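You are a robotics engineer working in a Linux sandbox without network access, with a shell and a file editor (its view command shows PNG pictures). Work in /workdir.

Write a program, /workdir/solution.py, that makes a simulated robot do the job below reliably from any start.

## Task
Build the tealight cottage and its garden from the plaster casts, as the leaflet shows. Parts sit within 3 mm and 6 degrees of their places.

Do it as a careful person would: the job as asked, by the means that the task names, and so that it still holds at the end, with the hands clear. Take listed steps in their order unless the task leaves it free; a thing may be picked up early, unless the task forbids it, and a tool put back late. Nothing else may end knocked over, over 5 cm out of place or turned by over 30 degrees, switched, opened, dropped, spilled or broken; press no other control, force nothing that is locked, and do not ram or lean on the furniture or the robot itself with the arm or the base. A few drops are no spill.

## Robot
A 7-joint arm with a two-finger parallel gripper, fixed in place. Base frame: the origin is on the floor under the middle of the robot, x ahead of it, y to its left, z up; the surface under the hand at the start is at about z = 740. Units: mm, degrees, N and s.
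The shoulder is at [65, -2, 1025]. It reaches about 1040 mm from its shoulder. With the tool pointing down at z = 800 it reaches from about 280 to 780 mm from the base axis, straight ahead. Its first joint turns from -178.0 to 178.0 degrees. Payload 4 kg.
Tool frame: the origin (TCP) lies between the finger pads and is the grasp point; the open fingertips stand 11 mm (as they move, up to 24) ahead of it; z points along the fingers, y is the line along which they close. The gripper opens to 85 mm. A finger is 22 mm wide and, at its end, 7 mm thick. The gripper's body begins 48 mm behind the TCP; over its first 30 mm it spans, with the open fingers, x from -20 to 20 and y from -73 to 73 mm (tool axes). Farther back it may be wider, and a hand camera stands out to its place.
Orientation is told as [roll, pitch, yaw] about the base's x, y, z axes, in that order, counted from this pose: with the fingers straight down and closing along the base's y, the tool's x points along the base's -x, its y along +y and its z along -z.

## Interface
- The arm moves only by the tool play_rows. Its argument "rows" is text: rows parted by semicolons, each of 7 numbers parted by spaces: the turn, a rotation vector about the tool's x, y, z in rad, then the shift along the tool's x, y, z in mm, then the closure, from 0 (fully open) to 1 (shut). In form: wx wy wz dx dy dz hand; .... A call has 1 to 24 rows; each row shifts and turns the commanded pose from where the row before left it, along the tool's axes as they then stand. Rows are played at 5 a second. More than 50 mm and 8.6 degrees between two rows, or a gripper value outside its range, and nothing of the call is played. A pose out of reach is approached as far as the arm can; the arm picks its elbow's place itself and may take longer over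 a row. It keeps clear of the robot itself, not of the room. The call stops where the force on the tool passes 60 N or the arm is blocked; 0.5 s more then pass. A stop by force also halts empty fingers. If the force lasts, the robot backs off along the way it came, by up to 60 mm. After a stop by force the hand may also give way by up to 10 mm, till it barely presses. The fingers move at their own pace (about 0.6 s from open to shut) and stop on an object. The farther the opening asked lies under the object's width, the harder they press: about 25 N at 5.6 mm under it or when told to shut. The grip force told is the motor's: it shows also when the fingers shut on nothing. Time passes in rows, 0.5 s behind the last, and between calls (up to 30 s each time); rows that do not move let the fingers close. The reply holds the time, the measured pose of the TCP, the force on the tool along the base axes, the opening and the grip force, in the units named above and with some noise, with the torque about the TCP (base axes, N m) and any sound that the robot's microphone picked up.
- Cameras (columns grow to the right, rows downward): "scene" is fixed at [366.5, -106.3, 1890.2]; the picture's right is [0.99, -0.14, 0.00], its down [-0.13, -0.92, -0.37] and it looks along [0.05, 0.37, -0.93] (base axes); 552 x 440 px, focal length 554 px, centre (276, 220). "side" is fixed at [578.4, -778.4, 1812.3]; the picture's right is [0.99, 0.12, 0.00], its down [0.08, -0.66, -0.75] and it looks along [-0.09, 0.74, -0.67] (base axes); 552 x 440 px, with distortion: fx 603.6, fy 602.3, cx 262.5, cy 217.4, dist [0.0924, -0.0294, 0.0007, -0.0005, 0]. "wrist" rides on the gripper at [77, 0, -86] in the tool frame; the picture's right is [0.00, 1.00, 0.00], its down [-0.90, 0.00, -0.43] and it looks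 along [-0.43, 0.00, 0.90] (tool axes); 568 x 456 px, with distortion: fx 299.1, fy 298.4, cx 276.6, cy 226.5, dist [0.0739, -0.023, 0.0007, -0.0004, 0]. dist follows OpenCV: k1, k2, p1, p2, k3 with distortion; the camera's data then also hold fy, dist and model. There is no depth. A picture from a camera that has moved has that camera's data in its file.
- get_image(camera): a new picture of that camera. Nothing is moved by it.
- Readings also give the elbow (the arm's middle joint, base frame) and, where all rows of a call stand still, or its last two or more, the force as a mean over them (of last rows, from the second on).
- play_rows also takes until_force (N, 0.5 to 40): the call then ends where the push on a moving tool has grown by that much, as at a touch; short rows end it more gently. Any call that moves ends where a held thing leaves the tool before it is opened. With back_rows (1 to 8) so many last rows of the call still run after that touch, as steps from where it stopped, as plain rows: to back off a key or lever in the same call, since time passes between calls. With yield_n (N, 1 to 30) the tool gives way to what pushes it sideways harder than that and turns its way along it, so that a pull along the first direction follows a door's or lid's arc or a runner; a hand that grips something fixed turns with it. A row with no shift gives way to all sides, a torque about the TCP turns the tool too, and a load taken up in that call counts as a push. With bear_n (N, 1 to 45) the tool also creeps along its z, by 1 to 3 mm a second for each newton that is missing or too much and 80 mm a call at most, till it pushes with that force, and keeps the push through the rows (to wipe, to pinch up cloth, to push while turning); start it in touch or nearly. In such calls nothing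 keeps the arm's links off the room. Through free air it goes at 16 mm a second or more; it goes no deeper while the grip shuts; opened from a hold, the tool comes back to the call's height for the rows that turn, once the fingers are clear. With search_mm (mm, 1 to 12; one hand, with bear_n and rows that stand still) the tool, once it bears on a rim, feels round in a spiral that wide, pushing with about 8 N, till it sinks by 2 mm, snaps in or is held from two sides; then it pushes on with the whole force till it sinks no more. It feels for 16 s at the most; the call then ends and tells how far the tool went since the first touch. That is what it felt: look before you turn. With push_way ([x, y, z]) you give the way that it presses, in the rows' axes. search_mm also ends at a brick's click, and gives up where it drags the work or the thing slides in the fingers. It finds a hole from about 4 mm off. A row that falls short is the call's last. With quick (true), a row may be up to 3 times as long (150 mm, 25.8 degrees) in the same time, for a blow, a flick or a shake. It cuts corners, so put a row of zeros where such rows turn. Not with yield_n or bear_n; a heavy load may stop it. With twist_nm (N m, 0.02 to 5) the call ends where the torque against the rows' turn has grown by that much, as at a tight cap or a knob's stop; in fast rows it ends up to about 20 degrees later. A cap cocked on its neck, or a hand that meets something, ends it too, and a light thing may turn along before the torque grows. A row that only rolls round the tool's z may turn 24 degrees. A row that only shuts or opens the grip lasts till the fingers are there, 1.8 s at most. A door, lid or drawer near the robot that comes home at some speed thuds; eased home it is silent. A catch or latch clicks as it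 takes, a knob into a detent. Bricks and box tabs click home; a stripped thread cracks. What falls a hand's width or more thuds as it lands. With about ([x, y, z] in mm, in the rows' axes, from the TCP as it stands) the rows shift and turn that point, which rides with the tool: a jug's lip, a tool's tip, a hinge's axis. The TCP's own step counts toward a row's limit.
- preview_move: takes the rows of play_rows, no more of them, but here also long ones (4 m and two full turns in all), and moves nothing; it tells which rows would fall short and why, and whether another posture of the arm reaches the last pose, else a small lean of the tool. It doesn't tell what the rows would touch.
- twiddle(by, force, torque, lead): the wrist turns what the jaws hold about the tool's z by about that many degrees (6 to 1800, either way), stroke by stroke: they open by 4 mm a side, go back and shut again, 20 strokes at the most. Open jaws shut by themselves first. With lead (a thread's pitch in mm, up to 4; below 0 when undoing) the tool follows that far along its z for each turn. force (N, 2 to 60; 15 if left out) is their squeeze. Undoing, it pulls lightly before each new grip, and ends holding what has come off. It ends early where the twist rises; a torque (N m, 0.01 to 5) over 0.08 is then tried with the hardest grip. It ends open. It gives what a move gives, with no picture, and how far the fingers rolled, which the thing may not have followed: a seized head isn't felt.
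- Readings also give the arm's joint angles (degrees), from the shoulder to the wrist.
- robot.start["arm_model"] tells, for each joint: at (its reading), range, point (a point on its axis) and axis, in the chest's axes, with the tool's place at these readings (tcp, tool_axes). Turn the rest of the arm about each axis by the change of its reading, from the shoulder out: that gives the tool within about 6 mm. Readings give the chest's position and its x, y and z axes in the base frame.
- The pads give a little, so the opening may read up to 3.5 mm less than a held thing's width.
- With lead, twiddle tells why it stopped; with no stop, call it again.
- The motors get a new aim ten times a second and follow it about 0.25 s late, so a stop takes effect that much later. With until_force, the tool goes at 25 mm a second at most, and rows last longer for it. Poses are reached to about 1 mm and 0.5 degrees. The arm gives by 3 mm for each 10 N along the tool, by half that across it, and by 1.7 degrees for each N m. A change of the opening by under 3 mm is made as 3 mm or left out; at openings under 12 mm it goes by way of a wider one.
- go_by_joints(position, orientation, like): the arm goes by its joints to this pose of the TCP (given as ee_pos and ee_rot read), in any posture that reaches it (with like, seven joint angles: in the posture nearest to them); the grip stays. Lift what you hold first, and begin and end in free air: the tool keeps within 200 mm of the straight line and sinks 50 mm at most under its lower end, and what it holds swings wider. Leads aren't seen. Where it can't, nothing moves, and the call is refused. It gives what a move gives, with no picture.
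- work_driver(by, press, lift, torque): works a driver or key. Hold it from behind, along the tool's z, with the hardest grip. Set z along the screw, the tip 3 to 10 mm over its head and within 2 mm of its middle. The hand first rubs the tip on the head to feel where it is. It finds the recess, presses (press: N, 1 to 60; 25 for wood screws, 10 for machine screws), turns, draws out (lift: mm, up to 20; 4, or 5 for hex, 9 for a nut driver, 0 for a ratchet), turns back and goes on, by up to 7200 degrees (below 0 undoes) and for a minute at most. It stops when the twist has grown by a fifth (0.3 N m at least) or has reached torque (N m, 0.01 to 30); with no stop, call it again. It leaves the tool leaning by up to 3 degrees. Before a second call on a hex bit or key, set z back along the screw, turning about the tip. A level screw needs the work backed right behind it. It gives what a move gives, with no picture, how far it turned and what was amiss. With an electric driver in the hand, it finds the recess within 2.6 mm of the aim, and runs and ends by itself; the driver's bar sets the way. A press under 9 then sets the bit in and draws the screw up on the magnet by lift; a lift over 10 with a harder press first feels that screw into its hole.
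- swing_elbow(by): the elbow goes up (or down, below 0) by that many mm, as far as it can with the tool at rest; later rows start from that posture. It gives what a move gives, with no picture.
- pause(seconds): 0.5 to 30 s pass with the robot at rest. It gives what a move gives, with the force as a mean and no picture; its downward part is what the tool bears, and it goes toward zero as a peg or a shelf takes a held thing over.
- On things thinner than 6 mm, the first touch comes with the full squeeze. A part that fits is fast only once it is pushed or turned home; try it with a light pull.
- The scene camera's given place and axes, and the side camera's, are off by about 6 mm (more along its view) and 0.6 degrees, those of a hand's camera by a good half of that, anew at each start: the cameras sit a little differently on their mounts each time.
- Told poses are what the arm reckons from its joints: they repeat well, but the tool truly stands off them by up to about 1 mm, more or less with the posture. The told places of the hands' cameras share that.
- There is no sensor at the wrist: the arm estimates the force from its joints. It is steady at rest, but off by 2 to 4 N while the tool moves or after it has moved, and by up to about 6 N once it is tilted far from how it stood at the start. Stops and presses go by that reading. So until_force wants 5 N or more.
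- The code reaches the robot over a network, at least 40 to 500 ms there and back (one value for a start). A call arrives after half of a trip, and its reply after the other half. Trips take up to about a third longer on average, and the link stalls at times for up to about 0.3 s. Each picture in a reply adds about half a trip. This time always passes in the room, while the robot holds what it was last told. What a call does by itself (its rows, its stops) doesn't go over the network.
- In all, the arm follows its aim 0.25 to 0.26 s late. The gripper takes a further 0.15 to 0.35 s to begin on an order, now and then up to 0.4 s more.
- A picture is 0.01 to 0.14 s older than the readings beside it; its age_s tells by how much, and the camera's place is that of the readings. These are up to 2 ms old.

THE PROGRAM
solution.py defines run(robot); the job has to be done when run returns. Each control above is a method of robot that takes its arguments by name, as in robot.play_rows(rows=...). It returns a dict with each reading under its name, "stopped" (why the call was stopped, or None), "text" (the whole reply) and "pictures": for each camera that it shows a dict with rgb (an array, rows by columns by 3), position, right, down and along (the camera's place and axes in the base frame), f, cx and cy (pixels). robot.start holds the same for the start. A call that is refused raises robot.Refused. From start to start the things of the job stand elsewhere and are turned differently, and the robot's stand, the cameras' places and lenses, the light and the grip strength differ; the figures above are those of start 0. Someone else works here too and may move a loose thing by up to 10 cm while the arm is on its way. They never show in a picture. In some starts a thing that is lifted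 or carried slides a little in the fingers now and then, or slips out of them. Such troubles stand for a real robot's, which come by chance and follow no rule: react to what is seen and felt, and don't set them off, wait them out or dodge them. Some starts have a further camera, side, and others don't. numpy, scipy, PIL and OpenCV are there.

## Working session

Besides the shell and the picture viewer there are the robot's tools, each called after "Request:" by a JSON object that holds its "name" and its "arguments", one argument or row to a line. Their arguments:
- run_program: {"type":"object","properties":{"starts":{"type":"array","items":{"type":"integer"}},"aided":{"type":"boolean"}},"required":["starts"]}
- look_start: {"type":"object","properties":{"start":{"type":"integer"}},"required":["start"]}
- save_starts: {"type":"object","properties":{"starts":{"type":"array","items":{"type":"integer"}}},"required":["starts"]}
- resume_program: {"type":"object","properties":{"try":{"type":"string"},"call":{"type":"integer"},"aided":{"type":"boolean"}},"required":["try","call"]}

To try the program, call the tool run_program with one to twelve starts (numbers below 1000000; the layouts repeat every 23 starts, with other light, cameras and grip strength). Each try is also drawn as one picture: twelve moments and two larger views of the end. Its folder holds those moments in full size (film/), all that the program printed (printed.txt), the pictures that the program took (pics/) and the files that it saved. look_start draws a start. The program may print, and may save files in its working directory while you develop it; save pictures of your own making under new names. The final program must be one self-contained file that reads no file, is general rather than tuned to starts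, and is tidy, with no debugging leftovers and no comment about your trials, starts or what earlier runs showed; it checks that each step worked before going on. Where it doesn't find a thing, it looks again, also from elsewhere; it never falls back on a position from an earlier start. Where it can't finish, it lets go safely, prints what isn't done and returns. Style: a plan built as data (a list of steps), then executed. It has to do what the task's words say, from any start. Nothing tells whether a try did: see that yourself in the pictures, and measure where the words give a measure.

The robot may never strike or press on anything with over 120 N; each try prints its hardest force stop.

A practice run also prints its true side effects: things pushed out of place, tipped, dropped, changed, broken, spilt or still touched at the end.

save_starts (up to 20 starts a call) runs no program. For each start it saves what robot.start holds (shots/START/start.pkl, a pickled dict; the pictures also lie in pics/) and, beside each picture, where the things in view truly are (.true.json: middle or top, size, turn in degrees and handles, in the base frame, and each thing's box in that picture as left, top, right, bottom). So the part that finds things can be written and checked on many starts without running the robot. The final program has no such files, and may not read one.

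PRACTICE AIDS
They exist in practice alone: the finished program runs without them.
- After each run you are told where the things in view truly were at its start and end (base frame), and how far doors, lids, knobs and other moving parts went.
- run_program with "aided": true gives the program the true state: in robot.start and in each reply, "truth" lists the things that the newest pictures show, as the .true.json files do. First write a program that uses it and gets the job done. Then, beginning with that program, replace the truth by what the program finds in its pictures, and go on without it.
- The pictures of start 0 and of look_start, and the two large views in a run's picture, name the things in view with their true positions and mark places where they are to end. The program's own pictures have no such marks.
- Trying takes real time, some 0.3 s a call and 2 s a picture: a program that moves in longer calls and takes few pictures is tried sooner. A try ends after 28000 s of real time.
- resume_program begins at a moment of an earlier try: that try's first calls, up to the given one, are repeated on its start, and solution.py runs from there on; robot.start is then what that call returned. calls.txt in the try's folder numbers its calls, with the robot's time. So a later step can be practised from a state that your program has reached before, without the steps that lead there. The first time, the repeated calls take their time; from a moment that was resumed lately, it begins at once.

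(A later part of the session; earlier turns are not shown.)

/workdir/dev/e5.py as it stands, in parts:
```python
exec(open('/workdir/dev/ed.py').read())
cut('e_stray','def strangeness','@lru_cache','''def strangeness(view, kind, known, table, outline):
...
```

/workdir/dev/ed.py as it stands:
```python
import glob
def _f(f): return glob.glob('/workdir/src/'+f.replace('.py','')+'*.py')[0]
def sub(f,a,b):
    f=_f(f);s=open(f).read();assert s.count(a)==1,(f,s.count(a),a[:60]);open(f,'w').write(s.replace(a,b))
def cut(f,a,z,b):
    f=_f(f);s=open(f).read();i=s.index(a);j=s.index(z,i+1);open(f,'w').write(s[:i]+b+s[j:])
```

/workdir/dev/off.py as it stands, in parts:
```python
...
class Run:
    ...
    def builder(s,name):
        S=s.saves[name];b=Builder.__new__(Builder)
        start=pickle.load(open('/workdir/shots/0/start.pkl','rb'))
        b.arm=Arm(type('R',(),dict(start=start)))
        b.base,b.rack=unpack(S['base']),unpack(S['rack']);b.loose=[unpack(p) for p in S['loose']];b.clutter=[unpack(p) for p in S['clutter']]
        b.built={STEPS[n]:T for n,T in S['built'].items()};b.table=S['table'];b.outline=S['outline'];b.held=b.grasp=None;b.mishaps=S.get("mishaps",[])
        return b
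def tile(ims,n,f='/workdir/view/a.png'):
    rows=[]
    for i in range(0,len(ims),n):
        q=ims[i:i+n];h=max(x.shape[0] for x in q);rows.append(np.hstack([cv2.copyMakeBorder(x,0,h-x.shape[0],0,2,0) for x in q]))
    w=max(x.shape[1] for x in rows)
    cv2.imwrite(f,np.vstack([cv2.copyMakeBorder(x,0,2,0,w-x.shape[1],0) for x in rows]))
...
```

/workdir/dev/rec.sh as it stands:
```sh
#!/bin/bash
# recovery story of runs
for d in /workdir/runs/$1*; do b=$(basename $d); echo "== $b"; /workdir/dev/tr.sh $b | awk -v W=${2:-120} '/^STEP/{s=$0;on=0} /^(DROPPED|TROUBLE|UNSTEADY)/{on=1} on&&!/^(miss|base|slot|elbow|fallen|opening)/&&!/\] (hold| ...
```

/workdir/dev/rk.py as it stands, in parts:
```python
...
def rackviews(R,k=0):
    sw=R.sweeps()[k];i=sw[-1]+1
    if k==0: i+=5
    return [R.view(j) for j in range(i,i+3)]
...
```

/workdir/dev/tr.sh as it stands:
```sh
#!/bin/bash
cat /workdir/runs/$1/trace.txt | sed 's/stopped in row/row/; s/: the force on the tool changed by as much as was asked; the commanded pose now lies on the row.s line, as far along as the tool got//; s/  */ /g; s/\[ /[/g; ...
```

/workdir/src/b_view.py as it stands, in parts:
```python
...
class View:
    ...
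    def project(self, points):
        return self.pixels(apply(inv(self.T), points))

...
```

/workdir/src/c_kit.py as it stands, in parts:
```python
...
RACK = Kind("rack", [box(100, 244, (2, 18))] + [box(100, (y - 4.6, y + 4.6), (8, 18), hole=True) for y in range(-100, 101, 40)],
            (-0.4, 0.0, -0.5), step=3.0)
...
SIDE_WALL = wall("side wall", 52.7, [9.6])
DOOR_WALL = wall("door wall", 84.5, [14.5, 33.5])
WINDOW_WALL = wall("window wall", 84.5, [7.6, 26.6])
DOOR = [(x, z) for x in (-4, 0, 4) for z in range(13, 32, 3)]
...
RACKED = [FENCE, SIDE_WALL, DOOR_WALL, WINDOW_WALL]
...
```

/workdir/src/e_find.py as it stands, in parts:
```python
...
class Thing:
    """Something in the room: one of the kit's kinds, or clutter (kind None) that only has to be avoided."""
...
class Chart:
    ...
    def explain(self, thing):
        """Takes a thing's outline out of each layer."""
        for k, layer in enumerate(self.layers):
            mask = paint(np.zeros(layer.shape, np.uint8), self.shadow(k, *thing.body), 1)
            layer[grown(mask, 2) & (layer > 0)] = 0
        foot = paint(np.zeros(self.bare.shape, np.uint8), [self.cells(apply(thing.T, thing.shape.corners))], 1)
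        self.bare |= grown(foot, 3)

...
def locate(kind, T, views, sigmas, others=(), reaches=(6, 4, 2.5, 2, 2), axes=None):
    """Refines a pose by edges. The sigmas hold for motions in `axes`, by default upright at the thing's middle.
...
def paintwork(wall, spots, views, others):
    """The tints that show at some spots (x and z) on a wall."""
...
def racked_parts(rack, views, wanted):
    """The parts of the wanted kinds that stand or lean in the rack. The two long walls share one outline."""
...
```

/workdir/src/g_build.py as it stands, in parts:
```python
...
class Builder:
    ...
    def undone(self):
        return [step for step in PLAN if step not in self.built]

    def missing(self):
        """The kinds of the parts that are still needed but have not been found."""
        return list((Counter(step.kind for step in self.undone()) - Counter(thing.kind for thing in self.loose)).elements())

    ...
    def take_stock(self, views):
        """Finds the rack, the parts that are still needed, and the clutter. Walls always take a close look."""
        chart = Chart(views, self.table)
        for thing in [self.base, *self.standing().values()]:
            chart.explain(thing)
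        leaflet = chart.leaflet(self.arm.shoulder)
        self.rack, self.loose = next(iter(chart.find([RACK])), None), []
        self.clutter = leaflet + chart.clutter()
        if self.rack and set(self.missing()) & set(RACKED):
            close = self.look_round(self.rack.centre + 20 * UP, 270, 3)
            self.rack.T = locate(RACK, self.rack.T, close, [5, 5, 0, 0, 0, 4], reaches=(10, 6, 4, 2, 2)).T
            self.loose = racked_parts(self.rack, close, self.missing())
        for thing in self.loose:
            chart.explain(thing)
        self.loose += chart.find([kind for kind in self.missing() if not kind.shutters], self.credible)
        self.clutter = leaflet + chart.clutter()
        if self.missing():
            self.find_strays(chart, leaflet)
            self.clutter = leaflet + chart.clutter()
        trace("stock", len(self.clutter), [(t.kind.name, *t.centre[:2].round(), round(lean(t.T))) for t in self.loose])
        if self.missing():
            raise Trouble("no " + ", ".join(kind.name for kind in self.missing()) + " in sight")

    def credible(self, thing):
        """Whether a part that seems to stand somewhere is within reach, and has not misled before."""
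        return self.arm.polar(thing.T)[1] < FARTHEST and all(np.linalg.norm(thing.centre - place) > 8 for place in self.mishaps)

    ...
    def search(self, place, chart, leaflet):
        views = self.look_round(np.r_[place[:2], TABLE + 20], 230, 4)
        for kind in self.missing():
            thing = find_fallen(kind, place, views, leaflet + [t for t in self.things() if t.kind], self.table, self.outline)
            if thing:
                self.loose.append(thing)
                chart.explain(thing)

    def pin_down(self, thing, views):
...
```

```bash
cd /workdir && cat src/e_find.py
```

```text
# ---------------------------------------------------------------- finding things on the table

CELL = 2.0
LOOSE_HEIGHT = 72.0
DISCORD = 0.2
TINT_SPREAD = np.array([0.25, 0.15, 0.5])
LEAFLET_PROFILE = [(-3, 0), (125, 265), (300, 265), (300, 0)]


class Thing:
    """Something in the room: one of the kit's kinds, or clutter (kind None) that only has to be avoided."""

    def __init__(self, kind, T, shape=None):
        self.kind, self.T, self.shape = kind, T, shape or kind.shape

    @property
    def centre(self):
        return apply(self.T, self.shape.centre)

    @property
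    def body(self):
        return self.shape, self.T

    @property
    def top(self):
        return apply(self.T, self.shape.corners)[:, 2].max()

    def underlies(self, point):
        """Whether a point lies over it, or nearly."""
        return (np.abs(apply(inv(self.T), point)[:2]) < self.shape.corners.max(0)[:2] + 10).all()


def tints(rgb):
    """Per pixel, on log scales: blue against red, green against both, and brightness."""
    r, g, b = np.log(cv2.GaussianBlur(rgb.astype(np.float32), (0, 0), 0.7) + 6).transpose(2, 0, 1)
    return np.dstack([b - r, g - (r + b) / 2, (r + g + b) / 3])


def table_tint(views):
    """The colour of the table top, which is the bluest large area in the pictures."""
    values = np.vstack([tints(view.rgb)[::4, ::4].reshape(-1, 3) for view in views])
    return np.median(values[values[:, 0] > np.percentile(values[:, 0], 92) - 0.12], axis=0)


def is_table(tint):
    """For tints taken relative to the table's."""
    return np.hypot(np.minimum(tint[..., 0], tint[..., 0] / 2), 1.3 * tint[..., 1]) < 0.165


def without_specks(mask, least):
    _, labels, stats, _ = cv2.connectedComponentsWithStats(mask.astype(np.uint8), connectivity=4)
    return mask & (stats[:, cv2.CC_STAT_AREA] >= least)[labels]


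def table_outline(view):
    """The table's rough outline, from a fixed camera's picture."""
    top = is_table(tints(view.rgb) - table_tint([view]))
    top = without_specks(cv2.morphologyEx(top.astype(np.uint8), cv2.MORPH_OPEN, np.ones((5, 5))) > 0, 1500)
    return cv2.convexHull(view.on_level(np.argwhere(top)[::5, ::-1], TABLE)[:, :2].astype(np.float32))


def grown(mask, cells):
    return cv2.dilate(mask.astype(np.uint8), np.ones((2 * cells + 1, 2 * cells + 1))) > 0


def cast_on_table(eye, points):
    """Where the lines from an eye through points meet the table."""
    return eye[:2] + (points[:, :2] - eye[:2]) * (eye[2] - TABLE) / np.maximum(eye[2] - points[:, 2:], 20)


def hand_mask(view):
    shape, tool = view.screens[0]
    mask = paint(np.zeros(view.rgb.shape[:2], np.uint8), [view.project(apply(tool, s.points)) for s in shape.solids], 1)
    return grown(mask, 7)


class Chart:
    """Pictures laid flat on the table. In each layer, 1 is covered by something, -1 bare and 0 unknown."""

    def __init__(self, views, table):
        reach = np.vstack([view.eye[:2] + 1.1 * (view.eye[2] - TABLE) * np.array([[-1], [1]]) for view in views])
        self.origin = reach.min(0)
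        cells = np.stack(np.meshgrid(*(np.arange(a, b, CELL) for a, b in zip(self.origin, reach.max(0)))), axis=-1)
        points = np.dstack([cells, np.full(cells.shape[:2], TABLE)])
        self.eyes, self.layers, self.tints = [view.eye for view in views], [], []
        self.bare = np.zeros(cells.shape[:2], bool)
        for view in views:
            pixels = view.project(points)
            tint = view.sample(tints(view.rgb) - table.astype(np.float32), pixels)
            seen = view.within(pixels, 2) & (view.sample(hand_mask(view).astype(np.uint8), pixels) == 0)
            bare = without_specks(seen & is_table(tint), 300 / CELL ** 2)
            tint[..., 2] -= np.median(tint[bare, 2]) if bare.any() else 0
            self.layers.append(np.where(bare, -1, seen).astype(np.int8))
            self.tints.append(tint.astype(np.float16))
            self.bare |= seen & ~grown(without_specks(seen & ~bare, 80 / CELL ** 2), 1)
        self.top = cv2.convexHull(np.argwhere(cv2.erode(self.bare.astype(np.uint8), np.ones((7, 7))))[:, ::-1])[:, 0]
        inside = paint(np.zeros(self.bare.shape, np.uint8), [self.top], 1)
        for layer in self.layers:
            layer *= inside.astype(np.int8)

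    def cells(self, xy):
        return (np.asarray(xy)[..., :2] - self.origin) / CELL

    def shadow(self, k, shape, T):
        return [self.cells(cast_on_table(self.eyes[k], apply(T, s.points))) for s in shape.material]

    def explain(self, thing):
        """Takes a thing's outline out of each layer."""
        for k, layer in enumerate(self.layers):
            mask = paint(np.zeros(layer.shape, np.uint8), self.shadow(k, *thing.body), 1)
            layer[grown(mask, 2) & (layer > 0)] = 0
        foot = paint(np.zeros(self.bare.shape, np.uint8), [self.cells(apply(thing.T, thing.shape.corners))], 1)
        self.bare |= grown(foot, 3)

    def blobs(self):
        """The patches of table that no picture shows bare, the largest first, as lists of cells."""
        covered = ((np.array(self.layers) > 0).any(axis=0) & ~self.bare).astype(np.uint8)
        count, labels = cv2.connectedComponents(cv2.morphologyEx(covered, cv2.MORPH_OPEN, np.ones((3, 3))), connectivity=4)
        cells = np.argwhere(labels)
        found = [cells[labels[tuple(cells.T)] == k][:, ::-1] for k in range(1, count)]
        return sorted((b for b in found if len(b) * CELL ** 2 > 90), key=len, reverse=True)

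    def oddness(self, blob, kind):
        """How far a blob's colour lies from that of a kind: about 1 at the most for such a thing."""
        x, y = blob.T
        tint = np.median(np.vstack([t[y, x][layer[y, x] > 0] for t, layer in zip(self.tints, self.layers)]).astype(float), axis=0)
        return (((tint - kind.tint) / TINT_SPREAD) ** 2).sum() / 8.75

    def match(self, blob, shape, T):
        """Slides a posed shape over a blob: how well its outline agrees at best (-1 to 1), and its pose there."""
        low, high = blob.min(0), blob.max(0)
        middle = (low + high) // 2
        play = np.maximum((high - low - np.ptp(apply(T, shape.corners)[:, :2], axis=0) / CELL) // 2, 0).astype(int) + 4
        T = shift(*(self.origin + middle * CELL), TABLE) @ T
        agreed = known = 0.0
        for k, layer in enumerate(self.layers):
            if layer[blob[:, 1], blob[:, 0]].mean() > 0.3:
                outlines = self.shadow(k, shape, T)
                corner = np.floor(np.vstack(outlines).min(0)).astype(int) - 4
                size = np.ceil(np.vstack(outlines).max(0)).astype(int) + 5 - corner
                inner = paint(np.zeros(size[::-1], np.uint8), [o - corner for o in outlines], 1)
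                outer = cv2.dilate(inner, np.ones((7, 7))).astype(np.float32)
                window = cv2.warpAffine(layer.astype(np.int16), np.c_[np.eye(2), play - corner].astype(float),
                                        tuple(map(int, size + 2 * play)), flags=cv2.INTER_NEAREST).astype(np.float32)
                agreed = agreed + cv2.matchTemplate(window, 2 * inner - outer, cv2.TM_CCORR)
                known = known + cv2.matchTemplate(0.85 * np.abs(window) + 0.15, outer, cv2.TM_CCORR)
        if np.isscalar(known):
            return -1.0, T
        y, x = np.unravel_index(np.argmax(agreed / known), known.shape)
        return float((agreed / known)[y, x]), shift(*(CELL * (np.array([x, y]) - play))) @ T

    def recognise(self, blob, kind):
        """How well a blob reads as an upright thing of this kind, and the thing."""
        odd, foot = self.oddness(blob, kind), cv2.contourArea(cv2.convexHull(kind.shape.corners[:, :2].astype(np.float32)))
        if odd > 1 or not 0.2 * foot < len(blob) * CELL ** 2 < 2 * foot + 6000:
            return 0.0, None
        yaws = cv2.minAreaRect(blob)[2] + np.arange(0, 1 if kind.turns is ROUND else 180, 15)
        score, T = max((self.match(blob, kind.shape, turn(z=yaw)) for yaw in yaws), key=lambda match: match[0])
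        return score - 0.35 * odd, Thing(kind, T)

    def patches_like(self, kinds):
        """The places of the blobs that have the colour of one of these kinds."""
        return [np.r_[self.origin + CELL * blob.mean(0), TABLE] for blob in self.blobs()
                if any(self.oddness(blob, kind) < 1 for kind in kinds)]

    def find(self, wanted, credible=bool):
        """Finds credible things of the wanted kinds (listed as often as they occur), the surest first."""
        wanted, found = list(wanted), []
        for _ in range(2):
            readings = [(*self.recognise(blob, kind), n) for n, blob in enumerate(self.blobs()) for kind in set(wanted)]
            taken = set()
            for merit, thing, n in sorted(readings, key=lambda r: -r[0]):
                if merit > 0.55 and n not in taken and thing.kind in wanted and credible(thing):
                    taken.add(n)
                    wanted.remove(thing.kind)
                    found.append(thing)
                    self.explain(thing)
            if not taken:
                break
        return found

    def leaflet(self, robot):
        """The leaflet's stand, if it shows: a very large patch with a straight edge toward the robot."""
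        for blob in self.blobs()[:1]:
            if len(blob) * CELL ** 2 > 45000:
                rim = self.origin + CELL * blob[grown(self.bare, 1)[blob[:, 1], blob[:, 0]]]
                lines = []
                for yaw in heading(rim.mean(0) - robot[:2]) + np.arange(-55, 55, 0.5):
                    back, along = (rim @ spin((0, 0, yaw))[:2, :2]).T
                    steps = np.round(back / 4)
                    values, counts = np.unique(steps, return_counts=True)
                    front = 4 * values[counts.argmax()]
                    lines.append((counts.max(), yaw, front, along[np.abs(back - front) < 6]))
                _, yaw, front, along = max(lines, key=lambda line: line[0])
                points = [(front + back, end, z) for end in (along.min(), along.max()) for back, z in LEAFLET_PROFILE]
                thing = Thing(None, flat(0, 0, TABLE, yaw), Shape([Solid(points)]))
                self.explain(thing)
                return [thing]
        return []

    def clutter(self):
        """Whatever else covers the table, as boxes to keep clear of."""
        things = []
        for blob in self.blobs():
            middle, size, yaw = cv2.minAreaRect(blob)
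            place = flat(*(self.origin + CELL * np.array(middle)), TABLE, yaw)
            things.append(Thing(None, place, Shape([box(*(CELL * np.array(size) + 2), (0, LOOSE_HEIGHT))])))
        return things


Sighting = namedtuple("Sighting", "support T evidence")


def locate(kind, T, views, sigmas, others=(), reaches=(6, 4, 2.5, 2, 2), axes=None):
    """Refines a pose by edges. The sigmas hold for motions in `axes`, by default upright at the thing's middle.

    Pictures from different postures of the arm disagree a little, so each may see the thing slightly shifted.
    """
    frame = shift(*apply(T, kind.shape.centre)) if axes is None else axes
    local = inv(frame) @ T

    def scenes(d):
        placed = frame @ nudge(d) @ local
        return [(view, view.T, kind.shape, shift(x, y) @ placed, others) for view, x, y in zip(views, d[6::2], d[7::2])]

    fit = fit_edges(scenes, np.r_[sigmas, [DISCORD * (len(views) > 1)] * 2 * len(views)], reaches=reaches)
    return Sighting(fit.support, frame @ nudge(fit.values) @ local, fit.evidence)


def lookalikes(kind, T):
    """A part's pose, followed by those in which it has the same outline."""
    middle = shift(*kind.shape.centre)
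    return [T] + [T @ middle @ twin @ inv(middle) for twin in kind.twins]


def lengthwise(kind, T, views, others, reach):
    """A long part's sides match at any shift along them. This is the pose along it at which its ends show best."""
    way = unit(max(T[:3, :3].T * np.ptp(kind.shape.corners, axis=0)[:, None] * (1, 1, 0), key=np.linalg.norm))
    steps = np.arange(-reach, reach, 0.25)[:, None]
    return shift(*way * steps[sum(view.scan(kind.shape, T, way[None], steps, others)[0] for view in views).argmax()]) @ T


def lattice(xs, zs):
    return np.array(list(itertools.product(xs, zs)), float)


def slips(view, shape, hold, pivot, downs, others):
    """Searches the plane of the pads for a held part, which may have slid and may have swung about a pivot.

    It slides most easily downward; `downs` are the angles to the tool's z that this has had since the grasp.
    Yields three motions in the tool's frame, with their merits: none, the best such slide, and the best of all.
    """
    def merits(angle, steps, coarse):
        swung = view.tool @ about(pivot, (0, angle, 0))
        clarity = view.scan(shape, swung @ hold, swung[:3, :3].T[::2], steps, others, coarse)[0] / weight
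        far, way = np.hypot(*steps.T), wrap(np.degrees(np.arctan2(*steps.T)), 180)
        aside = far * np.sin(np.radians(np.abs(way - np.clip(way, min(downs), max(downs)))))
        return clarity - 0.002 * far - 0.012 * aside - 0.004 * abs(angle)

    def best(angles, steps):
        table = np.array([merits(angle, steps, False) for angle in angles])
        i, k = np.unravel_index(table.argmax(), table.shape)
        return merits(angles[i], steps[[k]], True)[0], about(pivot, (0, angles[i], 0)) @ shift(steps[k, 0], 0, steps[k, 1])

    weight = max(view.scan(shape, view.tool @ hold, view.tool[:3, :3].T[::2], np.zeros((1, 2)), others)[1], 3)
    yield best([0], np.zeros((1, 2)))
    ways = np.radians(np.linspace(min(downs), max(downs), int(np.ptp(downs) / 5) + 1))
    yield best([0], np.array([(far * np.sin(way), far * np.cos(way)) for way in ways for far in np.arange(-6, 24, 0.25)]))
    angles, steps, found = np.arange(-36, 37, 1.5), lattice(range(-8, 9), range(-8, 25)), []
    table = np.array([merits(angle, steps, True) for angle in angles])
    for _ in range(5):
        i, k = np.unravel_index(table.argmax(), table.shape)
        table[np.ix_(np.abs(angles - angles[i]) < 2, np.linalg.norm(steps - steps[k], axis=1) < 1.5)] = -1
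        found.append(best(angles[i] + np.arange(-1, 1.1, 0.5), steps[k] + lattice(*[np.arange(-1, 1.1, 0.25)] * 2)))
    yield max(found, key=lambda slip: slip[0])


def paintwork(wall, spots, views, others):
    """The tints that show at some spots (x and z) on a wall."""
    values = [np.zeros(3)]
    for view in views:
        eye = apply(inv(wall.T), view.eye)
        points = apply(wall.T, [(x, 3.5 * np.sign(eye[1]), z) for x, z in spots])
        pixels = view.project(points)
        shown = view.within(pixels, 3) & (abs(unit(eye)[1]) > 0.2)
        for shape, T in list(others) + view.screens:
            shown &= ~shape.hides(apply(inv(T), view.eye), apply(inv(T), points))
        values += list(view.sample(tints(view.rgb), pixels[None])[0, shown])
    return np.array(values)


def has_red_door(wall, views, others):
    return np.median(paintwork(wall, DOOR, views, others)[:, 1]) < -0.04


def pallor(thing, rack, views):
    """How much brighter than the rack most of a part's top shows, on a log scale."""
    top = apply(thing.T, [(x, 0, thing.shape.corners[:, 2].max() - 1.5) for x in range(-24, 25, 12)])
    bare = apply(rack.T, [(x, y, 18) for x in (-45, 45) for y in range(-80, 81, 40)])
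    shades = [[view.sample(tints(view.rgb), view.project(points)[None])[0, :, 2] for points in (top, bare)] for view in views]
    return np.percentile([part - np.percentile(ground, 30) for part, ground in shades], 30)


def racked_parts(rack, views, wanted):
    """The parts of the wanted kinds that stand or lean in the rack. The two long walls share one outline."""
    kinds = {WINDOW_WALL if kind is DOOR_WALL else kind for kind in wanted if kind in RACKED}
    found = {}
    for n in list(range(len(SLOTS))) * 2:
        found.pop(n, None)
        place, others = rack.T @ SLOTS[n], [t.body for t in (rack, *found.values())]
        fits = []
        for kind, tilt in itertools.product(kinds, (0, -11, 11)):
            middle = place @ about((0, 0, 5), (tilt, 0, 0))
            for T in [lengthwise(kind, middle, views, others, 45)] + [middle] * (tilt == 0):
                fits.append((kind, locate(kind, T, views, [4, 0.7, 0, 2 * bool(tilt), 0, 0.7], others, (6, 3, 2), axes=place)))
        kind, best = max(fits, key=lambda fit: fit[1].evidence)
        trace("slot", n, kind.name, round(best.support, 2), np.round([f[1].evidence for f in fits]), offset(place, best.T).round(1), round(pallor(Thing(kind, best.T), rack, views), 2))
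        if best.support > 0.5 and pallor(Thing(kind, best.T), rack, views) > 0.3:
            found[n] = Thing(kind, best.T)
    for thing in found.values():
        if thing.kind is WINDOW_WALL and has_red_door(thing, views, [t.body for t in (rack, *found.values()) if t is not thing]):
            thing.kind = DOOR_WALL
    return list(found.values())


def calibrate(far, near, guess):
    """Fits the base and the hand camera's mount together. Returns (support, base pose, camera correction)."""
    results = []
    for T in (guess, guess @ BASE.twins[0]):
        def scenes(views):
            return lambda d: [(view, view.told @ nudge(d[6:]), BASE.shape, T @ nudge(d[:6]), ()) for view in views]
        sigmas = [8, 8, 0, 0, 0, 4, 4, 4, 4, 0.4, 0.4, 0.4]
        fit = fit_edges(scenes(far), sigmas, reaches=(10, 7, 4))
        fit = fit_edges(scenes(far + near), sigmas, fit.values, reaches=(8, 6, 4, 3))
        fit = fit_edges(scenes(near), sigmas, fit.values, reaches=(3, 2, 2))
        results.append((fit.support, T @ nudge(fit.values[:6]), nudge(fit.values[6:])))
    return max(results, key=lambda r: r[0])
```

```bash
cd /workdir && cat dev/off.py dev/rk3.py; dev/tr.sh 036_start115 | sed -n 170,220p | cut -c1-170
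```

```text
import pickle,numpy as np,sys,glob,time,os
exec('\n'.join(open(f).read() for f in sorted(glob.glob('/workdir/src/*.py'))))
np.set_printoptions(precision=2,suppress=True,linewidth=200,legacy='1.25')
KINDS={k.name:k for k in PARTS+[BASE,RACK]}
def unpack(p): return p and (Thing(KINDS[p[0]],p[1]) if p[0] else Thing(None,p[1],Shape([Solid(p[2])])))
class Run:
    def __init__(s,r):
        s.d=r if os.path.isdir(r) else glob.glob('/workdir/runs/%s*'%r)[0]
        s.log,s.K=pickle.load(open(s.d+'/log.pkl','rb'));s.shows,s.corr=pickle.load(open(s.d+'/shows.pkl','rb'))
        s.saves=pickle.load(open(s.d+'/saves.pkl','rb'))
        s.tools=[l[2]@inv(CAMERA_MOUNT) for l in s.log]
    def view(s,i):
        _,rgb,told,op=s.log[i]
        p=dict(s.K,rgb=cv2.imdecode(rgb,1),position=told[:3,3],right=told[:3,0],down=told[:3,1],along=told[:3,2])
        v=View(p,s.corr);v.tool=s.tools[i];v.opening=op;v.screens=[(finger_screen(int(round(op))),v.tool)];return v
    def sweeps(s):
        hi=[abs(T[2,3]-1050)<3 and abs(180-lean(T)-25.5)<2 for T in s.tools];out=[]
        for k,g in itertools.groupby(range(len(hi)),lambda i:hi[i]):
            g=list(g)
            if k and len(g)>4: out.append(g)
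        return out
    def builder(s,name):
        S=s.saves[name];b=Builder.__new__(Builder)
        start=pickle.load(open('/workdir/shots/0/start.pkl','rb'))
        b.arm=Arm(type('R',(),dict(start=start)))
        b.base,b.rack=unpack(S['base']),unpack(S['rack']);b.loose=[unpack(p) for p in S['loose']];b.clutter=[unpack(p) for p in S['clutter']]
        b.built={STEPS[n]:T for n,T in S['built'].items()};b.table=S['table'];b.outline=S['outline'];b.held=b.grasp=None;b.mishaps=S.get("mishaps",[])
        return b
def tile(ims,n,f='/workdir/view/a.png'):
    rows=[]
    for i in range(0,len(ims),n):
        q=ims[i:i+n];h=max(x.shape[0] for x in q);rows.append(np.hstack([cv2.copyMakeBorder(x,0,h-x.shape[0],0,2,0) for x in q]))
    w=max(x.shape[1] for x in rows)
    cv2.imwrite(f,np.vstack([cv2.copyMakeBorder(x,0,2,0,w-x.shape[1],0) for x in rows]))
def chart_im(ch,things=()):
    im=np.zeros(ch.bare.shape+(3,),'uint8');im[(np.array(ch.layers)>0).any(0)]=(90,90,90);im[ch.bare]=(120,70,30)
    for th in things:
        for s in th.shape.material: cv2.polylines(im,[cv2.convexHull(ch.cells(apply(th.T,s.points)).round().astype('int32'))],True,(0,255,255) if th.kind else (0,0,255))
    x,y,w,h=cv2.boundingRect(ch.top);return im[y:y+h,x:x+w][::-1]
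__name__='x'
exec(open('/workdir/dev/rk.py').read())
L=[]
def trace(*w,show=None): L.append(w)
runs=[d for d in sorted(glob.glob('/workdir/runs/*')) if os.path.basename(d)[:3] in ('028','030','032','033','034','035')]
out=[]
for d in runs[int(sys.argv[1])::2]:
    try: R=Run(d);b=R.builder('tealight')
    except Exception as e: continue
    if not b.rack: continue
    seen=0
    for k,sw in enumerate(R.sweeps()):
        try: vs=rackviews(R,k)
        except Exception: continue
        if not all(abs(np.linalg.norm(v.eye-b.rack.centre-20*UP)-270)<4 for v in vs): continue
        seen+=1
        if seen>4: break
        rack=Thing(RACK,locate(RACK,b.rack.T,vs,[5,5,0,0,0,4],reaches=(10,6,4,2,2)).T)
        L.clear();f=racked_parts(rack,vs,RACKED);sl=L[-6:];bl=[]
        for t in f:
            if t.kind.shutters:
                L.clear();u=right_way_round(t,vs,[x.body for x in [rack]+f if x is not t])
                bl.append((t.kind.name,u.kind.name,round(lean(u.T)),L[-1][1],float(np.median(paintwork(t,DOOR,vs,[x.body for x in [rack]+f if x is not t])[:,1]))))
        out.append((os.path.basename(d),k,[(w[2],w[3],w[4].max(),w[5],w[6]) for w in sl],bl))
pickle.dump(out,open('/tmp/rk%s.pkl'%sys.argv[1],'wb'))
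[58/77] pin window wall 0.99 [58.] [-0.9 0.2 0. -0. -0. 0.]
grasp True 0.2 6.85 lean 0 0 tips 0 0
[59/78] between 0.95 [-0.05 -0.01 0. 0.01 -0. 0.09] [0.01 -0.07 -0.05 0.17 -0.16 0.12]
opening 6.7 22.2 [1. -0.4 -0.2]
[60/79] hold 0.82 [1.23] [0. 0. 0.] [0.11 0. -0. 0.06 0. 0.04]
DROPPED window wall 0.44 [287. 414. 813.]
TROUBLE dropped T0 @257
base 0.99 [-0.87 0.18 0.01 0.02 0.01 0.03]
slot 0 window wall 0.4 [-19. -19. -30. -41. -74. -91. -48. -111. -10. -21. -39. -73.] [8.4 2.2 0. 0. 0. 0.] 0.02
slot 1 window wall 0.65 [-14. -15. -5. 53. -30. -33. -41. -39. -19. -22. -35. 62.] [-0.2 1.1 0.1 11.2 0. 0.] 0.81
slot 2 side wall 0.96 [100. 100. 26. -22. -32. -20. -25. -60. 49. 33. 4. -14.] [-0.3 0.1 0. 0. 0. -0.] 0.89
slot 3 side wall 0.93 [90. 90. -28. 5. -31. -24. -20. -50. 44. 35. -27. -17.] [-0.3 0. 0. 0. 0. 0.1] 0.88
slot 4 fence 0.91 [-2. -0. 5. -19. 134. 133. 22. 59. -12. -26. -9. -29.] [-0.2 -0. 0. 0. 0. -0.] 0.73
slot 5 fence 0.9 [-54. -36. -43. 6. 155. 155. 35. -4. -57. -78. -68. -20.] [-0.2 -0.1 0. 0. 0. 0.] 0.75
slot 0 window wall 0.4 [-17. -19. -32. -60. -80. -77. -50. -104. -9. -20. -39. -72.] [8.4 2.2 0. 0. 0. 0.] 0.02
slot 1 window wall 0.65 [-14. -15. -5. 53. -30. -33. -41. -39. -19. -22. -35. 62.] [-0.2 1.1 0.1 11.2 0. 0.] 0.81
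slot 2 side wall 0.96 [100. 100. 26. -22. -32. -20. -25. -60. 49. 33. 4. -14.] [-0.3 0.1 0. 0. 0. -0.] 0.89
slot 3 side wall 0.93 [90. 90. -28. 5. -31. -24. -20. -50. 44. 35. -27. -17.] [-0.3 0. 0. 0. 0. 0.1] 0.88
slot 4 fence 0.91 [-2. -0. 5. -19. 134. 133. 22. 59. -12. -26. -9. -29.] [-0.2 -0. 0. 0. 0. -0.] 0.73
slot 5 fence 0.9 [-54. -36. -43. 6. 155. 155. 35. -4. -57. -78. -68. -20.] [-0.2 -0.1 0. 0. 0. 0.] 0.75
elbow 15 5
elbow 19 5
fallen door wall 0.92 264 [0.54] [308.3 409.5 783.5] [-0. 0.46 -0.89]
fallen door wall 0.92 264 [0.51] [308.3 409.5 783.5] [0. 0.46 0.89]
fallen door wall 0.93 268 [0.51] [308.2 409.5 783.5] [-0. -0.46 0.89]
fallen door wall 0.92 264 [0.54] [308.3 409.5 783.5] [-0. 0.46 -0.89]
fallen door wall 0.92 263 [0.53] [308.3 409.5 783.5] [0. -0.46 -0.89]
fallen door wall 0.58 64 [0.49] [307.7 409.1 777.3] [-0.01 -0.38 0.93]
fallen door wall 0.92 264 [0.51] [308.3 409.5 783.5] [-0. -0.46 0.89]
fallen door wall 0.92 264 [0.51] [308.3 409.5 783.5] [-0. -0.46 0.89]
fallen door wall 0.6 75 [0.53] [308. 408.7 782.2] [-0.04 0.45 0.89]
fallen door wall 0.92 265 [0.51] [308.3 409.5 783.5] [0. 0.46 0.89]
fallen door wall 0.92 263 [0.53] [308.3 409.5 783.5] [0. -0.46 -0.89]
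fallen door wall 0.92 264 [0.54] [308.3 409.5 783.5] [-0. 0.46 -0.89]
[61/99] found door wall 0.91 [308.3 409.6 784.3] [-0. -0.46 0.89]
blue [-0.24, -0.25, 0.51, 0.24]
fallen door wall 0.34 -55 [0.21] [364.3 881.4 788.] [1. -0.02 0.01]
fallen door wall 0.32 -72 [0.24] [376. 877.7 783.5] [-1. 0.02 0.05]
fallen door wall 0.31 -72 [0.24] [376.6 876.1 783.5] [1. 0.07 -0.03]
fallen door wall 0.39 -30 [0.17] [364.3 880.9 793.4] [-1. -0.02 -0.02]
fallen door wall 0.32 -66 [0.25] [376.8 876.2 783.] [-1. -0.05 -0.01]
fallen door wall 0.29 -95 [0.18] [365.7 891.3 786.] [-1. -0.02 0.08]
fallen door wall 0.35 -53 [0.16] [357. 879. 788.3] [0.99 0.12 0.03]
fallen door wall 0.37 -35 [0.23] [379.1 871. 790.2] [1. -0.03 -0.01]
fallen door wall 0.3 -84 [0.27] [376.1 876.5 783.9] [0.99 0.11 -0.06]
fallen door wall 0.33 -78 [0.24] [379.3 876.7 790.5] [1. 0.01 0.02]
fallen door wall 0.33 -81 [0.18] [364.2 888.2 785.1] [1. 0.02 0.03]
fallen door wall 0.28 -114 [0.22] [382. 885.1 790.1] [-0.93 0.07 0.36]
stock 7 [('window wall', 296.0, 439.0, 11), ('side wall', 265.0, 407.0, 0), ('side wall', 237.0, 379.0, 0), ('fence', 209.0, 351.0, 0), ('fence', 181.0, 322.0, 0), ('gabl
elbow 8 3
base 0.97 [-0.01 -0.79 -0.14 0.01 0. 0.02]
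```

```bash
cd /workdir && cat dev/rk.py && cat > dev/x13.py <<'EOF'
__name__='x'
exec(open('/workdir/dev/rk.py').read())
R=Run('036_start115');b=R.builder('T0')
ims=[]
for k in (1,2,3):
    vs=rackviews(R,k)
    rack=Thing(RACK,locate(RACK,b.rack.T,vs,[5,5,0,0,0,4],reaches=(10,6,4,2,2)).T)
    f=racked_parts(rack,vs,RACKED)
    for t in f:
        if t.kind.shutters and t.kind is not SIDE_WALL:
            o=[x.body for x in [rack]+f if x is not t]
            for v in vs:
                print(k,t.kind.name,len(paintwork(t,DOOR,[v],o)),np.median(paintwork(t,DOOR,[v],o),axis=0),[paintwork(t,kk.shutters,[v],o)[:,0].mean().round(2) for kk in (DOOR_WALL,WINDOW_WALL)])
                p=v.project(t.centre).astype(int)
                ims.append(cv2.resize(v.rgb[max(p[1]-80,0):p[1]+80,max(p[0]-100,0):p[0]+100,::-1],None,fx=2,fy=2))
tile(ims,3)
EOF
python3 dev/x13.py
```

```text
exec(open('/workdir/dev/off.py').read())
def rackviews(R,k=0):
    sw=R.sweeps()[k];i=sw[-1]+1
    if k==0: i+=5
    return [R.view(j) for j in range(i,i+3)]
if __name__=='__main__':
    ims=[]
    for r in sys.argv[1:]:
        R=Run(r);b=R.builder('tealight');vs=rackviews(R)
        kinds=[WINDOW_WALL,WINDOW_WALL,SIDE_WALL,SIDE_WALL,FENCE,FENCE]
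        fe=[t for t in b.loose if t.kind is FENCE][0]
        if apply(inv(b.rack.T),fe.centre)[1]<0: kinds=kinds[::-1]
        th=[Thing(k,b.rack.T@s) for k,s in zip(kinds,SLOTS)]
        for v in vs:
            p=v.project(np.vstack([apply(t.T,t.shape.corners) for t in th]));lo=np.maximum(p.min(0).astype(int)-8,0);hi=p.max(0).astype(int)+8
            z=2
            im=cv2.resize(v.rgb[lo[1]:hi[1],lo[0]:hi[0],::-1],None,fx=z,fy=z,interpolation=cv2.INTER_CUBIC)
            for t in th:
                o=[b.rack.body]+[u.body for u in th if u is not t]
                T=locate(t.kind,t.T,vs,[4,0.7,0,0,0,0.7],o,(6,3,2),axes=t.T).T
                _,px,n,w=v.edges_of(t.shape,T,o)
                if not len(px): continue
                f,s=v.find_edges(px,n,2)
                for q,a,c in zip(px,f,s): cv2.circle(im,tuple(((q-lo+.5)*z-.5).round().astype(int)),1,(0,255,0) if abs(a)<0.8 and c>3 else (255,0,0) if c<=3 else (0,0,255),-1)
            ims.append(im)
    tile(ims,3)
1 window wall 1 [0. 0. 0.] [0.0, 0.0]
1 window wall 22 [-0.16  0.03  4.86] [-0.02, -0.16]
1 window wall 22 [-0.27  0.05  5.13] [0.08, 0.02]
2 window wall 1 [0. 0. 0.] [0.0, 0.0]
2 window wall 22 [-0.16  0.03  4.79] [-0.02, -0.16]
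2 window wall 22 [-0.27  0.05  5.16] [0.08, 0.04]
3 window wall 1 [0. 0. 0.] [0.0, 0.0]
3 window wall 22 [-0.14  0.03  4.74] [-0.01, -0.15]
3 window wall 22 [-0.27  0.05  5.03] [0.08, 0.04]
```

View /workdir/view/a.png

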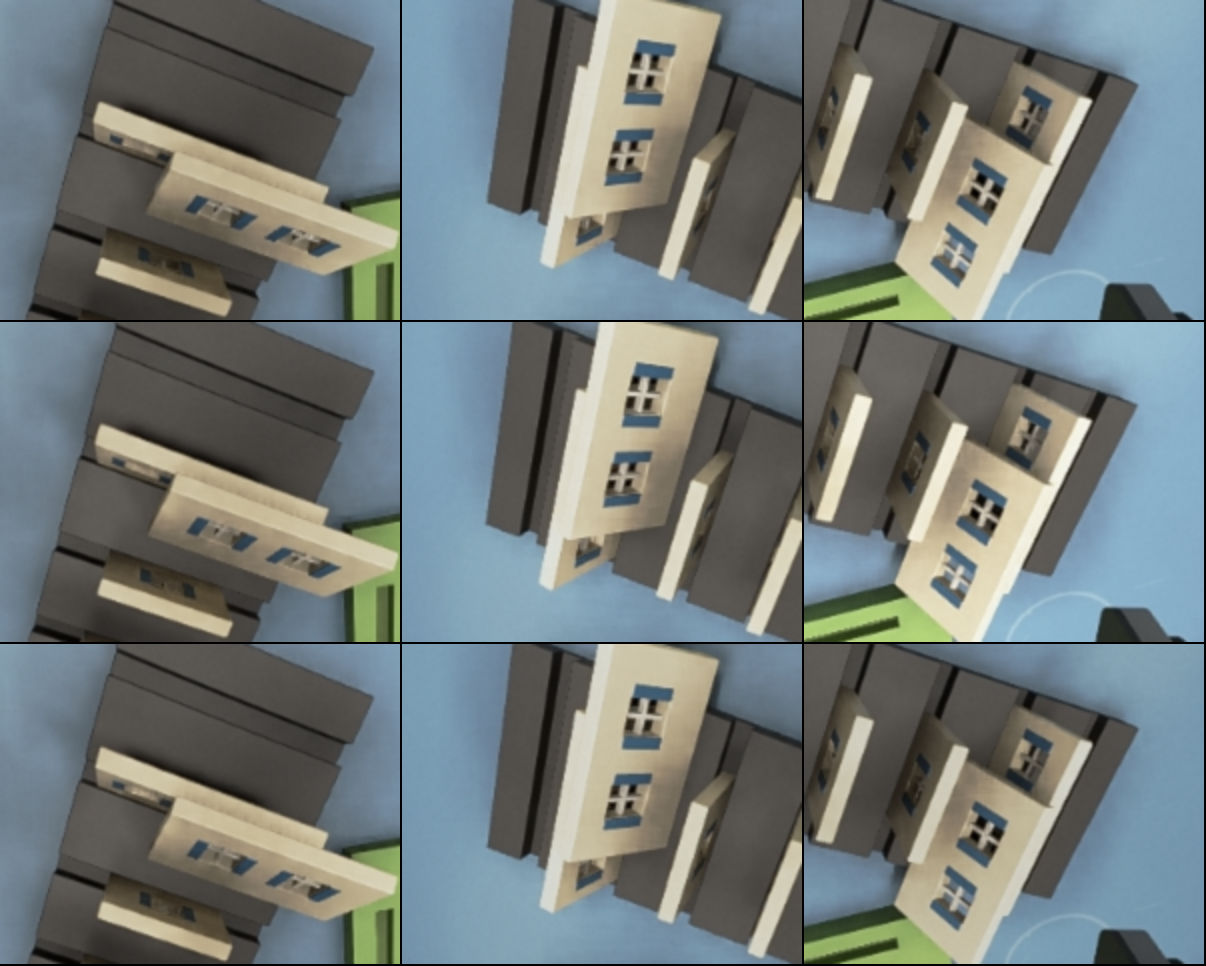

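```bash
cd /workdir && cat > /tmp/e.py <<'EOF'
exec(open('/workdir/dev/ed.py').read())
sub('g_build','''            self.loose = racked_parts(self.rack, close, self.missing())
        for thing in self.loose:
            chart.explain(thing)
''','''            self.enlist(racked_parts(self.rack, close, self.missing()), chart)
''')
sub('g_build','''            if thing:
                self.loose.append(thing)
                chart.explain(thing)
''','''            if thing:
                self.enlist([thing], chart)
''')
sub('g_build','''    def credible(self, thing):''','''    def enlist(self, things, chart):
        """Notes loose parts. If there is a window wall too many, the one seen first is the door wall with its door hidden."""
        for thing in things:
            self.loose.append(thing)
            chart.explain(thing)
        walls = [thing for thing in self.loose if thing.kind is WINDOW_WALL]
        if len(walls) > sum(step.kind is WINDOW_WALL for step in self.undone()):
            walls[0].kind = DOOR_WALL

    def credible(self, thing):''')
EOF
python3 /tmp/e.py; bash dev/rec.sh 036_start113 190 | sed -n 1,90p
```

```text
== 036_start113
STEP front right post @116
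  DROPPED front right post 0.58 [400. 367. 830.]
  TROUBLE dropped T0 @135
  [61] verify front right post 0.19 [0.99 -0.2 0.91 -0.36 -0.49 -0.23] [-80. -85. -87. -89.]
  [65] found post 0.82 [399.8 367.9 792.3] [0. -0. 1.]
  stock 10
  [66] pin post 0.77 [36. 24. 8. 22.]
  grasp True 0.2 17.8 lean 0 0 tips 0 0
  pressed None
  [72] verify front right post 0.88 [0.06 0.16 -0.1 -0.07 -0. 0.45] [42. 29. 12. 27.]
STEP left wall @310
  DROPPED left wall 0.1 [256. 456. 811.]
  TROUBLE dropped T1 @326
  [124] verify left wall 0.27 [0.04 0.1 1.29 -0.01 0.23 -0.51] [-36.]
  [128] found side wall 0.77 [336.5 447.5 761.8] [-0. 1. 0.]
  blue [0.24, -0.0, 0.39, -0.01]
  [128] found door wall 0.66 [276.3 496.6 776.2] [-0. 0. 1.]
  blue [0.31, 0.13, -0.52, -0.55]
  stock 4 'side wall', 337.0, 448.0, 90
  [129] pin side wall 0.98 [43.]
  grasp True 0.5 6.85 lean 0 0 tips 0 0
  [132] guide front left post 0.81 [0.12 -0.01 0.]
  [132] guide back left post 0.85 [-0.07 0.48 -0.]
  [133] guide front left post 0.97 [0.19 0.01 0.]
  [133] guide back left post 0.92 [-0.08 0.45 -0.]
  [134] guide front left post 0.95 [0.06 -0. 0.]
  [134] guide back left post 0.85 [-0.33 0.33 -0.]
  [135] guide front left post 0.97 [0.13 0.01 0.]
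  [135] guide back left post 0.82 [-0.2 0.33 0.]
  pressed None
  [136] verify left wall 0.99 [-0.01 -0.65 0.3 -0.29 -0.32 -0.35] [34.]
STEP right wall @426
  TROUBLE the side wall is not where it was T2 @444
  [159] verify right wall 0.3 [0.37 0.11 -0.08 -0.3 -0.12 -0.61] [-30.]
  [163] found side wall 0.76 [337. 448.5 761.5] [0. 1. 0.]
  blue [0.22, 0.02, 0.36, 0.02]
  [163] found door wall 0.67 [276.8 497.6 775.3] [0. 0. 1.]
  blue [0.3, 0.12, -0.54, -0.57]
  stock 4 'side wall', 337.0, 449.0, 90
  [164] pin side wall 0.62 [-6.]
  [165] pin side wall 0.69 [-5.]
  [166] pin side wall 0.59 [20.]
  [166] pin side wall 0.58 [17.]
  [167] pin side wall 0.57 [25.]
  [167] pin side wall 0.57 [24.]
  TROUBLE the side wall is not where it was T3 @512
  [187] verify right wall 0.28 [0.33 0.28 0.65 -0.03 0.24 -0.9] [-33.]
  [191] found side wall 0.79 [337.1 448.5 761.8] [0. -1. -0.]
  blue [0.36, 0.01, 0.22, 0.01]
  [191] found door wall 0.64 [276.4 497.9 784.2] [0. -0.09 -1.]
  blue [0.26, 0.09, -0.5, -0.38]
  [199] found ridge 0.94 [520.1 115.3 745.7] [-0. 0. 1.]
  [199] found chimney pot 0.87 [551.4 182.7 752.] [0. 0. 1.]
  stock 9 'side wall', 337.0, 449.0, 90 'door wall', 276.0, 498.0, 175
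  [200] pin side wall 0.59 [0.]
  [200] pin side wall 0.6 [-4.]
  [201] pin side wall 0.61 [23.]
  [202] pin side wall 0.69 [63.]
  [203] pin side wall 0.63 [61.]
  grasp False 6.3 52.7 lean 40 50 tips 90 0
  TROUBLE the side wall is not where it was T4 @607
  [228] verify right wall 0.24 [0.2 0.24 0.3 -0.48 0.29 -0.31] [-45.]
  [232] found side wall 0.77 [336.7 448.3 761.8] [0. 1. 0.]
  blue [0.23, 0.03, 0.38, 0.03]
  [232] found door wall 0.58 [276.4 497.5 775.9] [0. -0. 1.]
  blue [0.27, 0.11, -0.49, -0.52]
  stock 4 'side wall', 337.0, 448.0, 90
  [233] pin side wall 0.56 [3.]
  [233] pin side wall 0.57 [-8.]
  [234] pin side wall 0.61 [26.]
  [235] pin side wall 0.67 [55.]
  [236] pin side wall 0.71 [85.]
  [237] pin side wall 0.63 [70.]
  grasp False 6.0 52.7 lean 40 50 tips 90 0
  TROUBLE the side wall is not where it was T5 @697
  [255] verify right wall 0.33 [-0.16 0.34 0.82 -0.2 0.13 -1.16] [-24.]
  [259] found side wall 0.94 [337.3 448.5 761.8] [0.04 -1. -0.02]
  blue [0.36, 0.01, 0.21, 0.01]
  stock 4 'side wall', 337.0, 449.0, 91)]
  [260] pin side wall 0.5 [5.]
  [260] pin side wall 0.5 [6.]
  [261] pin side wall 0.68 [51.]
  [262] pin side wall 0.63 [56.]
  [263] pin side wall 0.67 [81.]
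  [264] pin side wall 0.65 [96.]
  grasp False 5.8 52.7 lean 41 50 tips 91 0
  TROUBLE the side wall is not where it was T6 @771
  [285] verify right wall 0.25 [0.44 0.56 -0.14 0.11 -0.31 -0.43] [-40.]
  [289] found side wall 0.8 [337. 448.5 761.7] [0. -1. -0.]
```

```bash
cd /workdir && bash dev/rec.sh 036_start113 190 | sed -n 90,125p; dev/tr.sh 036_start113 | grep -n "pin side wall\|between" | sed -n 5,40p | cut -c1-150; cat dev/sh.py
```

```text
  [289] found side wall 0.8 [337. 448.5 761.7] [0. -1. -0.]
  blue [0.36, 0.02, 0.21, 0.02]
  stock 8 'side wall', 337.0, 448.0, 90)]
  [290] pin side wall 0.7 [34.]
  grasp False 3.9 52.7 lean 0 0 tips 90 90
  down [0.61
  [294] pin side wall 0.45 [-1.]
  [294] pin side wall 0.46 [2.]
  [295] pin side wall 0.65 [60.]
  [296] pin side wall 0.74 [112.]
  [297] pin side wall 0.65 [115.]
  grasp False 6.9 55.4 lean 60 30 tips 90 90
  [299] hold SLID 0.9 [1.03 1.04 0.91] [0.8 -1. 0.] [0.12 0.04 -0.07 0.08 -0.18 0.01]
  [300] hold SLID 0.67 [0.8 0.94 0.91] [-1.6 1.9 0.] [0.01 -0.03 0.01 0.05 -0.13 -0.03]
  down [0.4
  [301] pin side wall 0.74 [24.]
  grasp False 5.0 6.85 lean 30 60 tips 90 0
  [304] hold SLID 0.67 [0.78 0.83 0.68] [1.4 -1. 0.] [0.04 0.2 0.04 0.09 0.01 -0.09]
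  down [0.14
  [305] pin side wall 0.92 [38.]
  grasp True 0.7 6.85 lean 0 0 tips 0 0
  [308] guide front right post 0.87 [-0.07 0.02 -0.]
  [308] guide back right post 0.88 [0.1 0.13 0.]
  [309] guide front right post 0.97 [-0.05 0. -0.]
  [309] guide back right post 0.92 [0.13 0.32 0.]
  pressed None
  [310] verify right wall 1.0 [-0.2 0.11 0.13 -0.09 -0.21 -0.52] [32.]
STEP left chimney pot @1124
  DROPPED left chimney pot 0.48 [551. 184. 804.]
  TROUBLE dropped T7 @1141
  stock 5
  [387] pin chimney pot 0.92 [30.]
  grasp True 0.1 18 lean 0 0 tips 0 0
  [390] guide left gable 0.78 [-0.35 0.24 0.]
  [391] guide left gable 0.8 [-0.21 0.28 0.]
  [392] guide left gable 0.8 [-0.23 0.26 0.]
133:[33/74] between 0.82 [0.23 -0.1 -0.01 0.01 -0.01 0.15] [-0.65 0.31 -0.2 0.33 0.23 0.16]
157:[42/83] between 0.84 [0.15 0.32 -0.03 0.01 0. -0.07] [0.84 0.36 0.08 0.73 -1.05 0.44]
173:[48/89] between 0.89 [-0.2 0.18 0.02 0. -0. 0.11] [-0.24 -0.5 -0.52 -0.18 0.24 0.03]
212:[69/98] pin side wall 0.98 [44.] [0.6 -0.1 -0. 0. 0. -0.1]
214:[70/99] between 0.87 [-0.15 0.03 0.01 -0. -0. 0.13] [0.01 0.16 0.13 -0.22 0.29 -0.05]
264:[75/129] pin side wall 0.98 [43.] [-0.3 -0.4 0. 0. 0. -0.2]
266:[76/130] between 0.93 [-0.51 0.16 0.01 -0. -0. 0.12] [-0.36 0.08 -0.34 -0.02 0.01 0.06]
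293:[91/137] pin side wall 0.56 [1.] [1.5 0. -9.5 0. -1.2 -0.]
294:[92/137] pin side wall 0.55 [2.] [1.5 -0. -9.5 0. -1.2 -0.]
295:[93/138] pin side wall 0.69 [44.] [0.8 0.1 -0.3 0. -0.1 -0.]
296:[94/139] pin side wall 0.59 [40.] [0.1 -0. 0.1 0. -0.1 -0.]
297:[95/139] pin side wall 0.59 [41.] [0.1 -0. 0.1 0. -0.1 -0.]
298:[96/140] pin side wall 0.65 [75.] [0.2 -0.1 -0.3 -0. -0.3 -0.]
299:[97/141] pin side wall 0.61 [75.] [0.1 -0. -0.1 0. -0.1 -0.]
301:[98/142] between 0.36 [0.1 -0.03 0.01 0. 0.06 -0.] [-0.72 0.19 -0.07 0.31 -0.24 0.27]
349:[102/164] pin side wall 0.62 [-6.] [0.1 0. -10. -0. -0.6 -0.]
350:[103/165] pin side wall 0.69 [-5.] [-0.4 0.1 10.9 0. 1.2 -0.]
351:[104/166] pin side wall 0.59 [20.] [0.1 0.1 -0. 0. -0. 0.]
352:[105/166] pin side wall 0.58 [17.] [0.1 0.1 -0. 0. -0. 0.]
353:[106/167] pin side wall 0.57 [25.] [0.1 0.1 -0.1 0. -0. 0.]
354:[107/167] pin side wall 0.57 [24.] [0.1 0.1 -0.1 0. -0. 0.]
474:[113/200] pin side wall 0.59 [0.] [-0.1 -0. -9.3 -0. 0.7 -0.]
475:[114/200] pin side wall 0.6 [-4.] [-0.1 0. -9.3 0. 0.8 -0.]
476:[115/201] pin side wall 0.61 [23.] [0.3 -0. 0.3 -0. -0.2 -0.]
478:[116/202] pin side wall 0.69 [63.] [-0.2 0. -0.3 -0. 0.2 -0.]
479:[117/203] pin side wall 0.63 [61.] [0. -0. -0. -0. -0.1 -0.]
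481:[118/204] between 0.37 [0.02 0.02 0.04 0.01 -0.12 -0.] [-0.16 0.92 -0.11 -0.36 -0.2 -0.07]
531:[122/233] pin side wall 0.56 [3.] [0.7 -0. -8.3 0. -1.4 0.]
532:[123/233] pin side wall 0.57 [-8.] [0.8 -0. -8.3 0. -1.4 -0.]
533:[124/234] pin side wall 0.61 [26.] [0.1 -0. 0.5 0. -0.1 -0.]
535:[125/235] pin side wall 0.67 [55.] [0.3 -0.1 -0.5 0. -0.2 -0.]
536:[126/236] pin side wall 0.71 [85.] [-0.2 -0.1 -0.1 -0. 0.4 -0.]
537:[127/237] pin side wall 0.63 [70.] [0.1 -0. -0. 0. -0. -0.]
539:[128/238] between 0.33 [0.13 -0.08 -0.28 -0.01 -0.15 0.] [-0.92 -0.32 0.36 -1.25 1.13 -0.76]
573:[131/260] pin side wall 0.5 [5.] [-0. -0. 2.4 0. -0.7 -0.]
574:[132/260] pin side wall 0.5 [6.] [0. -0. 2.5 0. -0.8 -0.]
# python3 dev/sh.py run ncols scale idx...   (idx: show index, or vN for a whole view)
import sys,pickle,glob,cv2,numpy as np
r=glob.glob('/workdir/runs/%s*'%sys.argv[1])[0];n=int(sys.argv[2]);size=float(sys.argv[3])
log,K=pickle.load(open(r+'/log.pkl','rb'));shows,corr=pickle.load(open(r+'/shows.pkl','rb'))
ims=[]
for a in sys.argv[4:]:
    vi,P,name=(int(a[1:]),np.zeros((0,2)),'') if a[0]=='v' else shows[int(a.rstrip('n'))][:3]
    im=np.clip((cv2.imdecode(log[vi][1],1)[:,:,::-1]/255.)**0.7*255,0,255).astype('uint8')
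    lo,hi=(np.maximum(P.min(0)-22,0).astype(int),np.minimum(P.max(0)+22,(568,456)).astype(int)) if len(P) else (np.array([0,0]),np.array([568,456]))
    sc=size/max(hi-lo)
    im=cv2.resize(im[lo[1]:hi[1],lo[0]:hi[0]],None,fx=sc,fy=sc,interpolation=cv2.INTER_CUBIC)
    if a[-1]!='n':
        for u in ((P-lo+0.5)*sc-0.5): cv2.circle(im,(int(round(u[0]*16)),int(round(u[1]*16))),16,(0,0,255),-1,cv2.LINE_AA,4)
    cv2.putText(im,a+' '+name,(3,14),0,0.5,(0,255,255),1);ims.append(im)
rows=[]
for i in range(0,len(ims),n):
    q=ims[i:i+n];h=max(x.shape[0] for x in q);rows.append(np.hstack([cv2.copyMakeBorder(x,0,h-x.shape[0],0,2,0) for x in q]))
w=max(x.shape[1] for x in rows)
cv2.imwrite('/workdir/view/a.png',np.vstack([cv2.copyMakeBorder(x,0,2,0,w-x.shape[1],0) for x in rows]))
```

```bash
cd /workdir && python3 dev/sh.py 036_start113 4 330 91 93 94 98 91n 93n 94n 98n v160 v161 v162 v163
```

```text
(no output)
```

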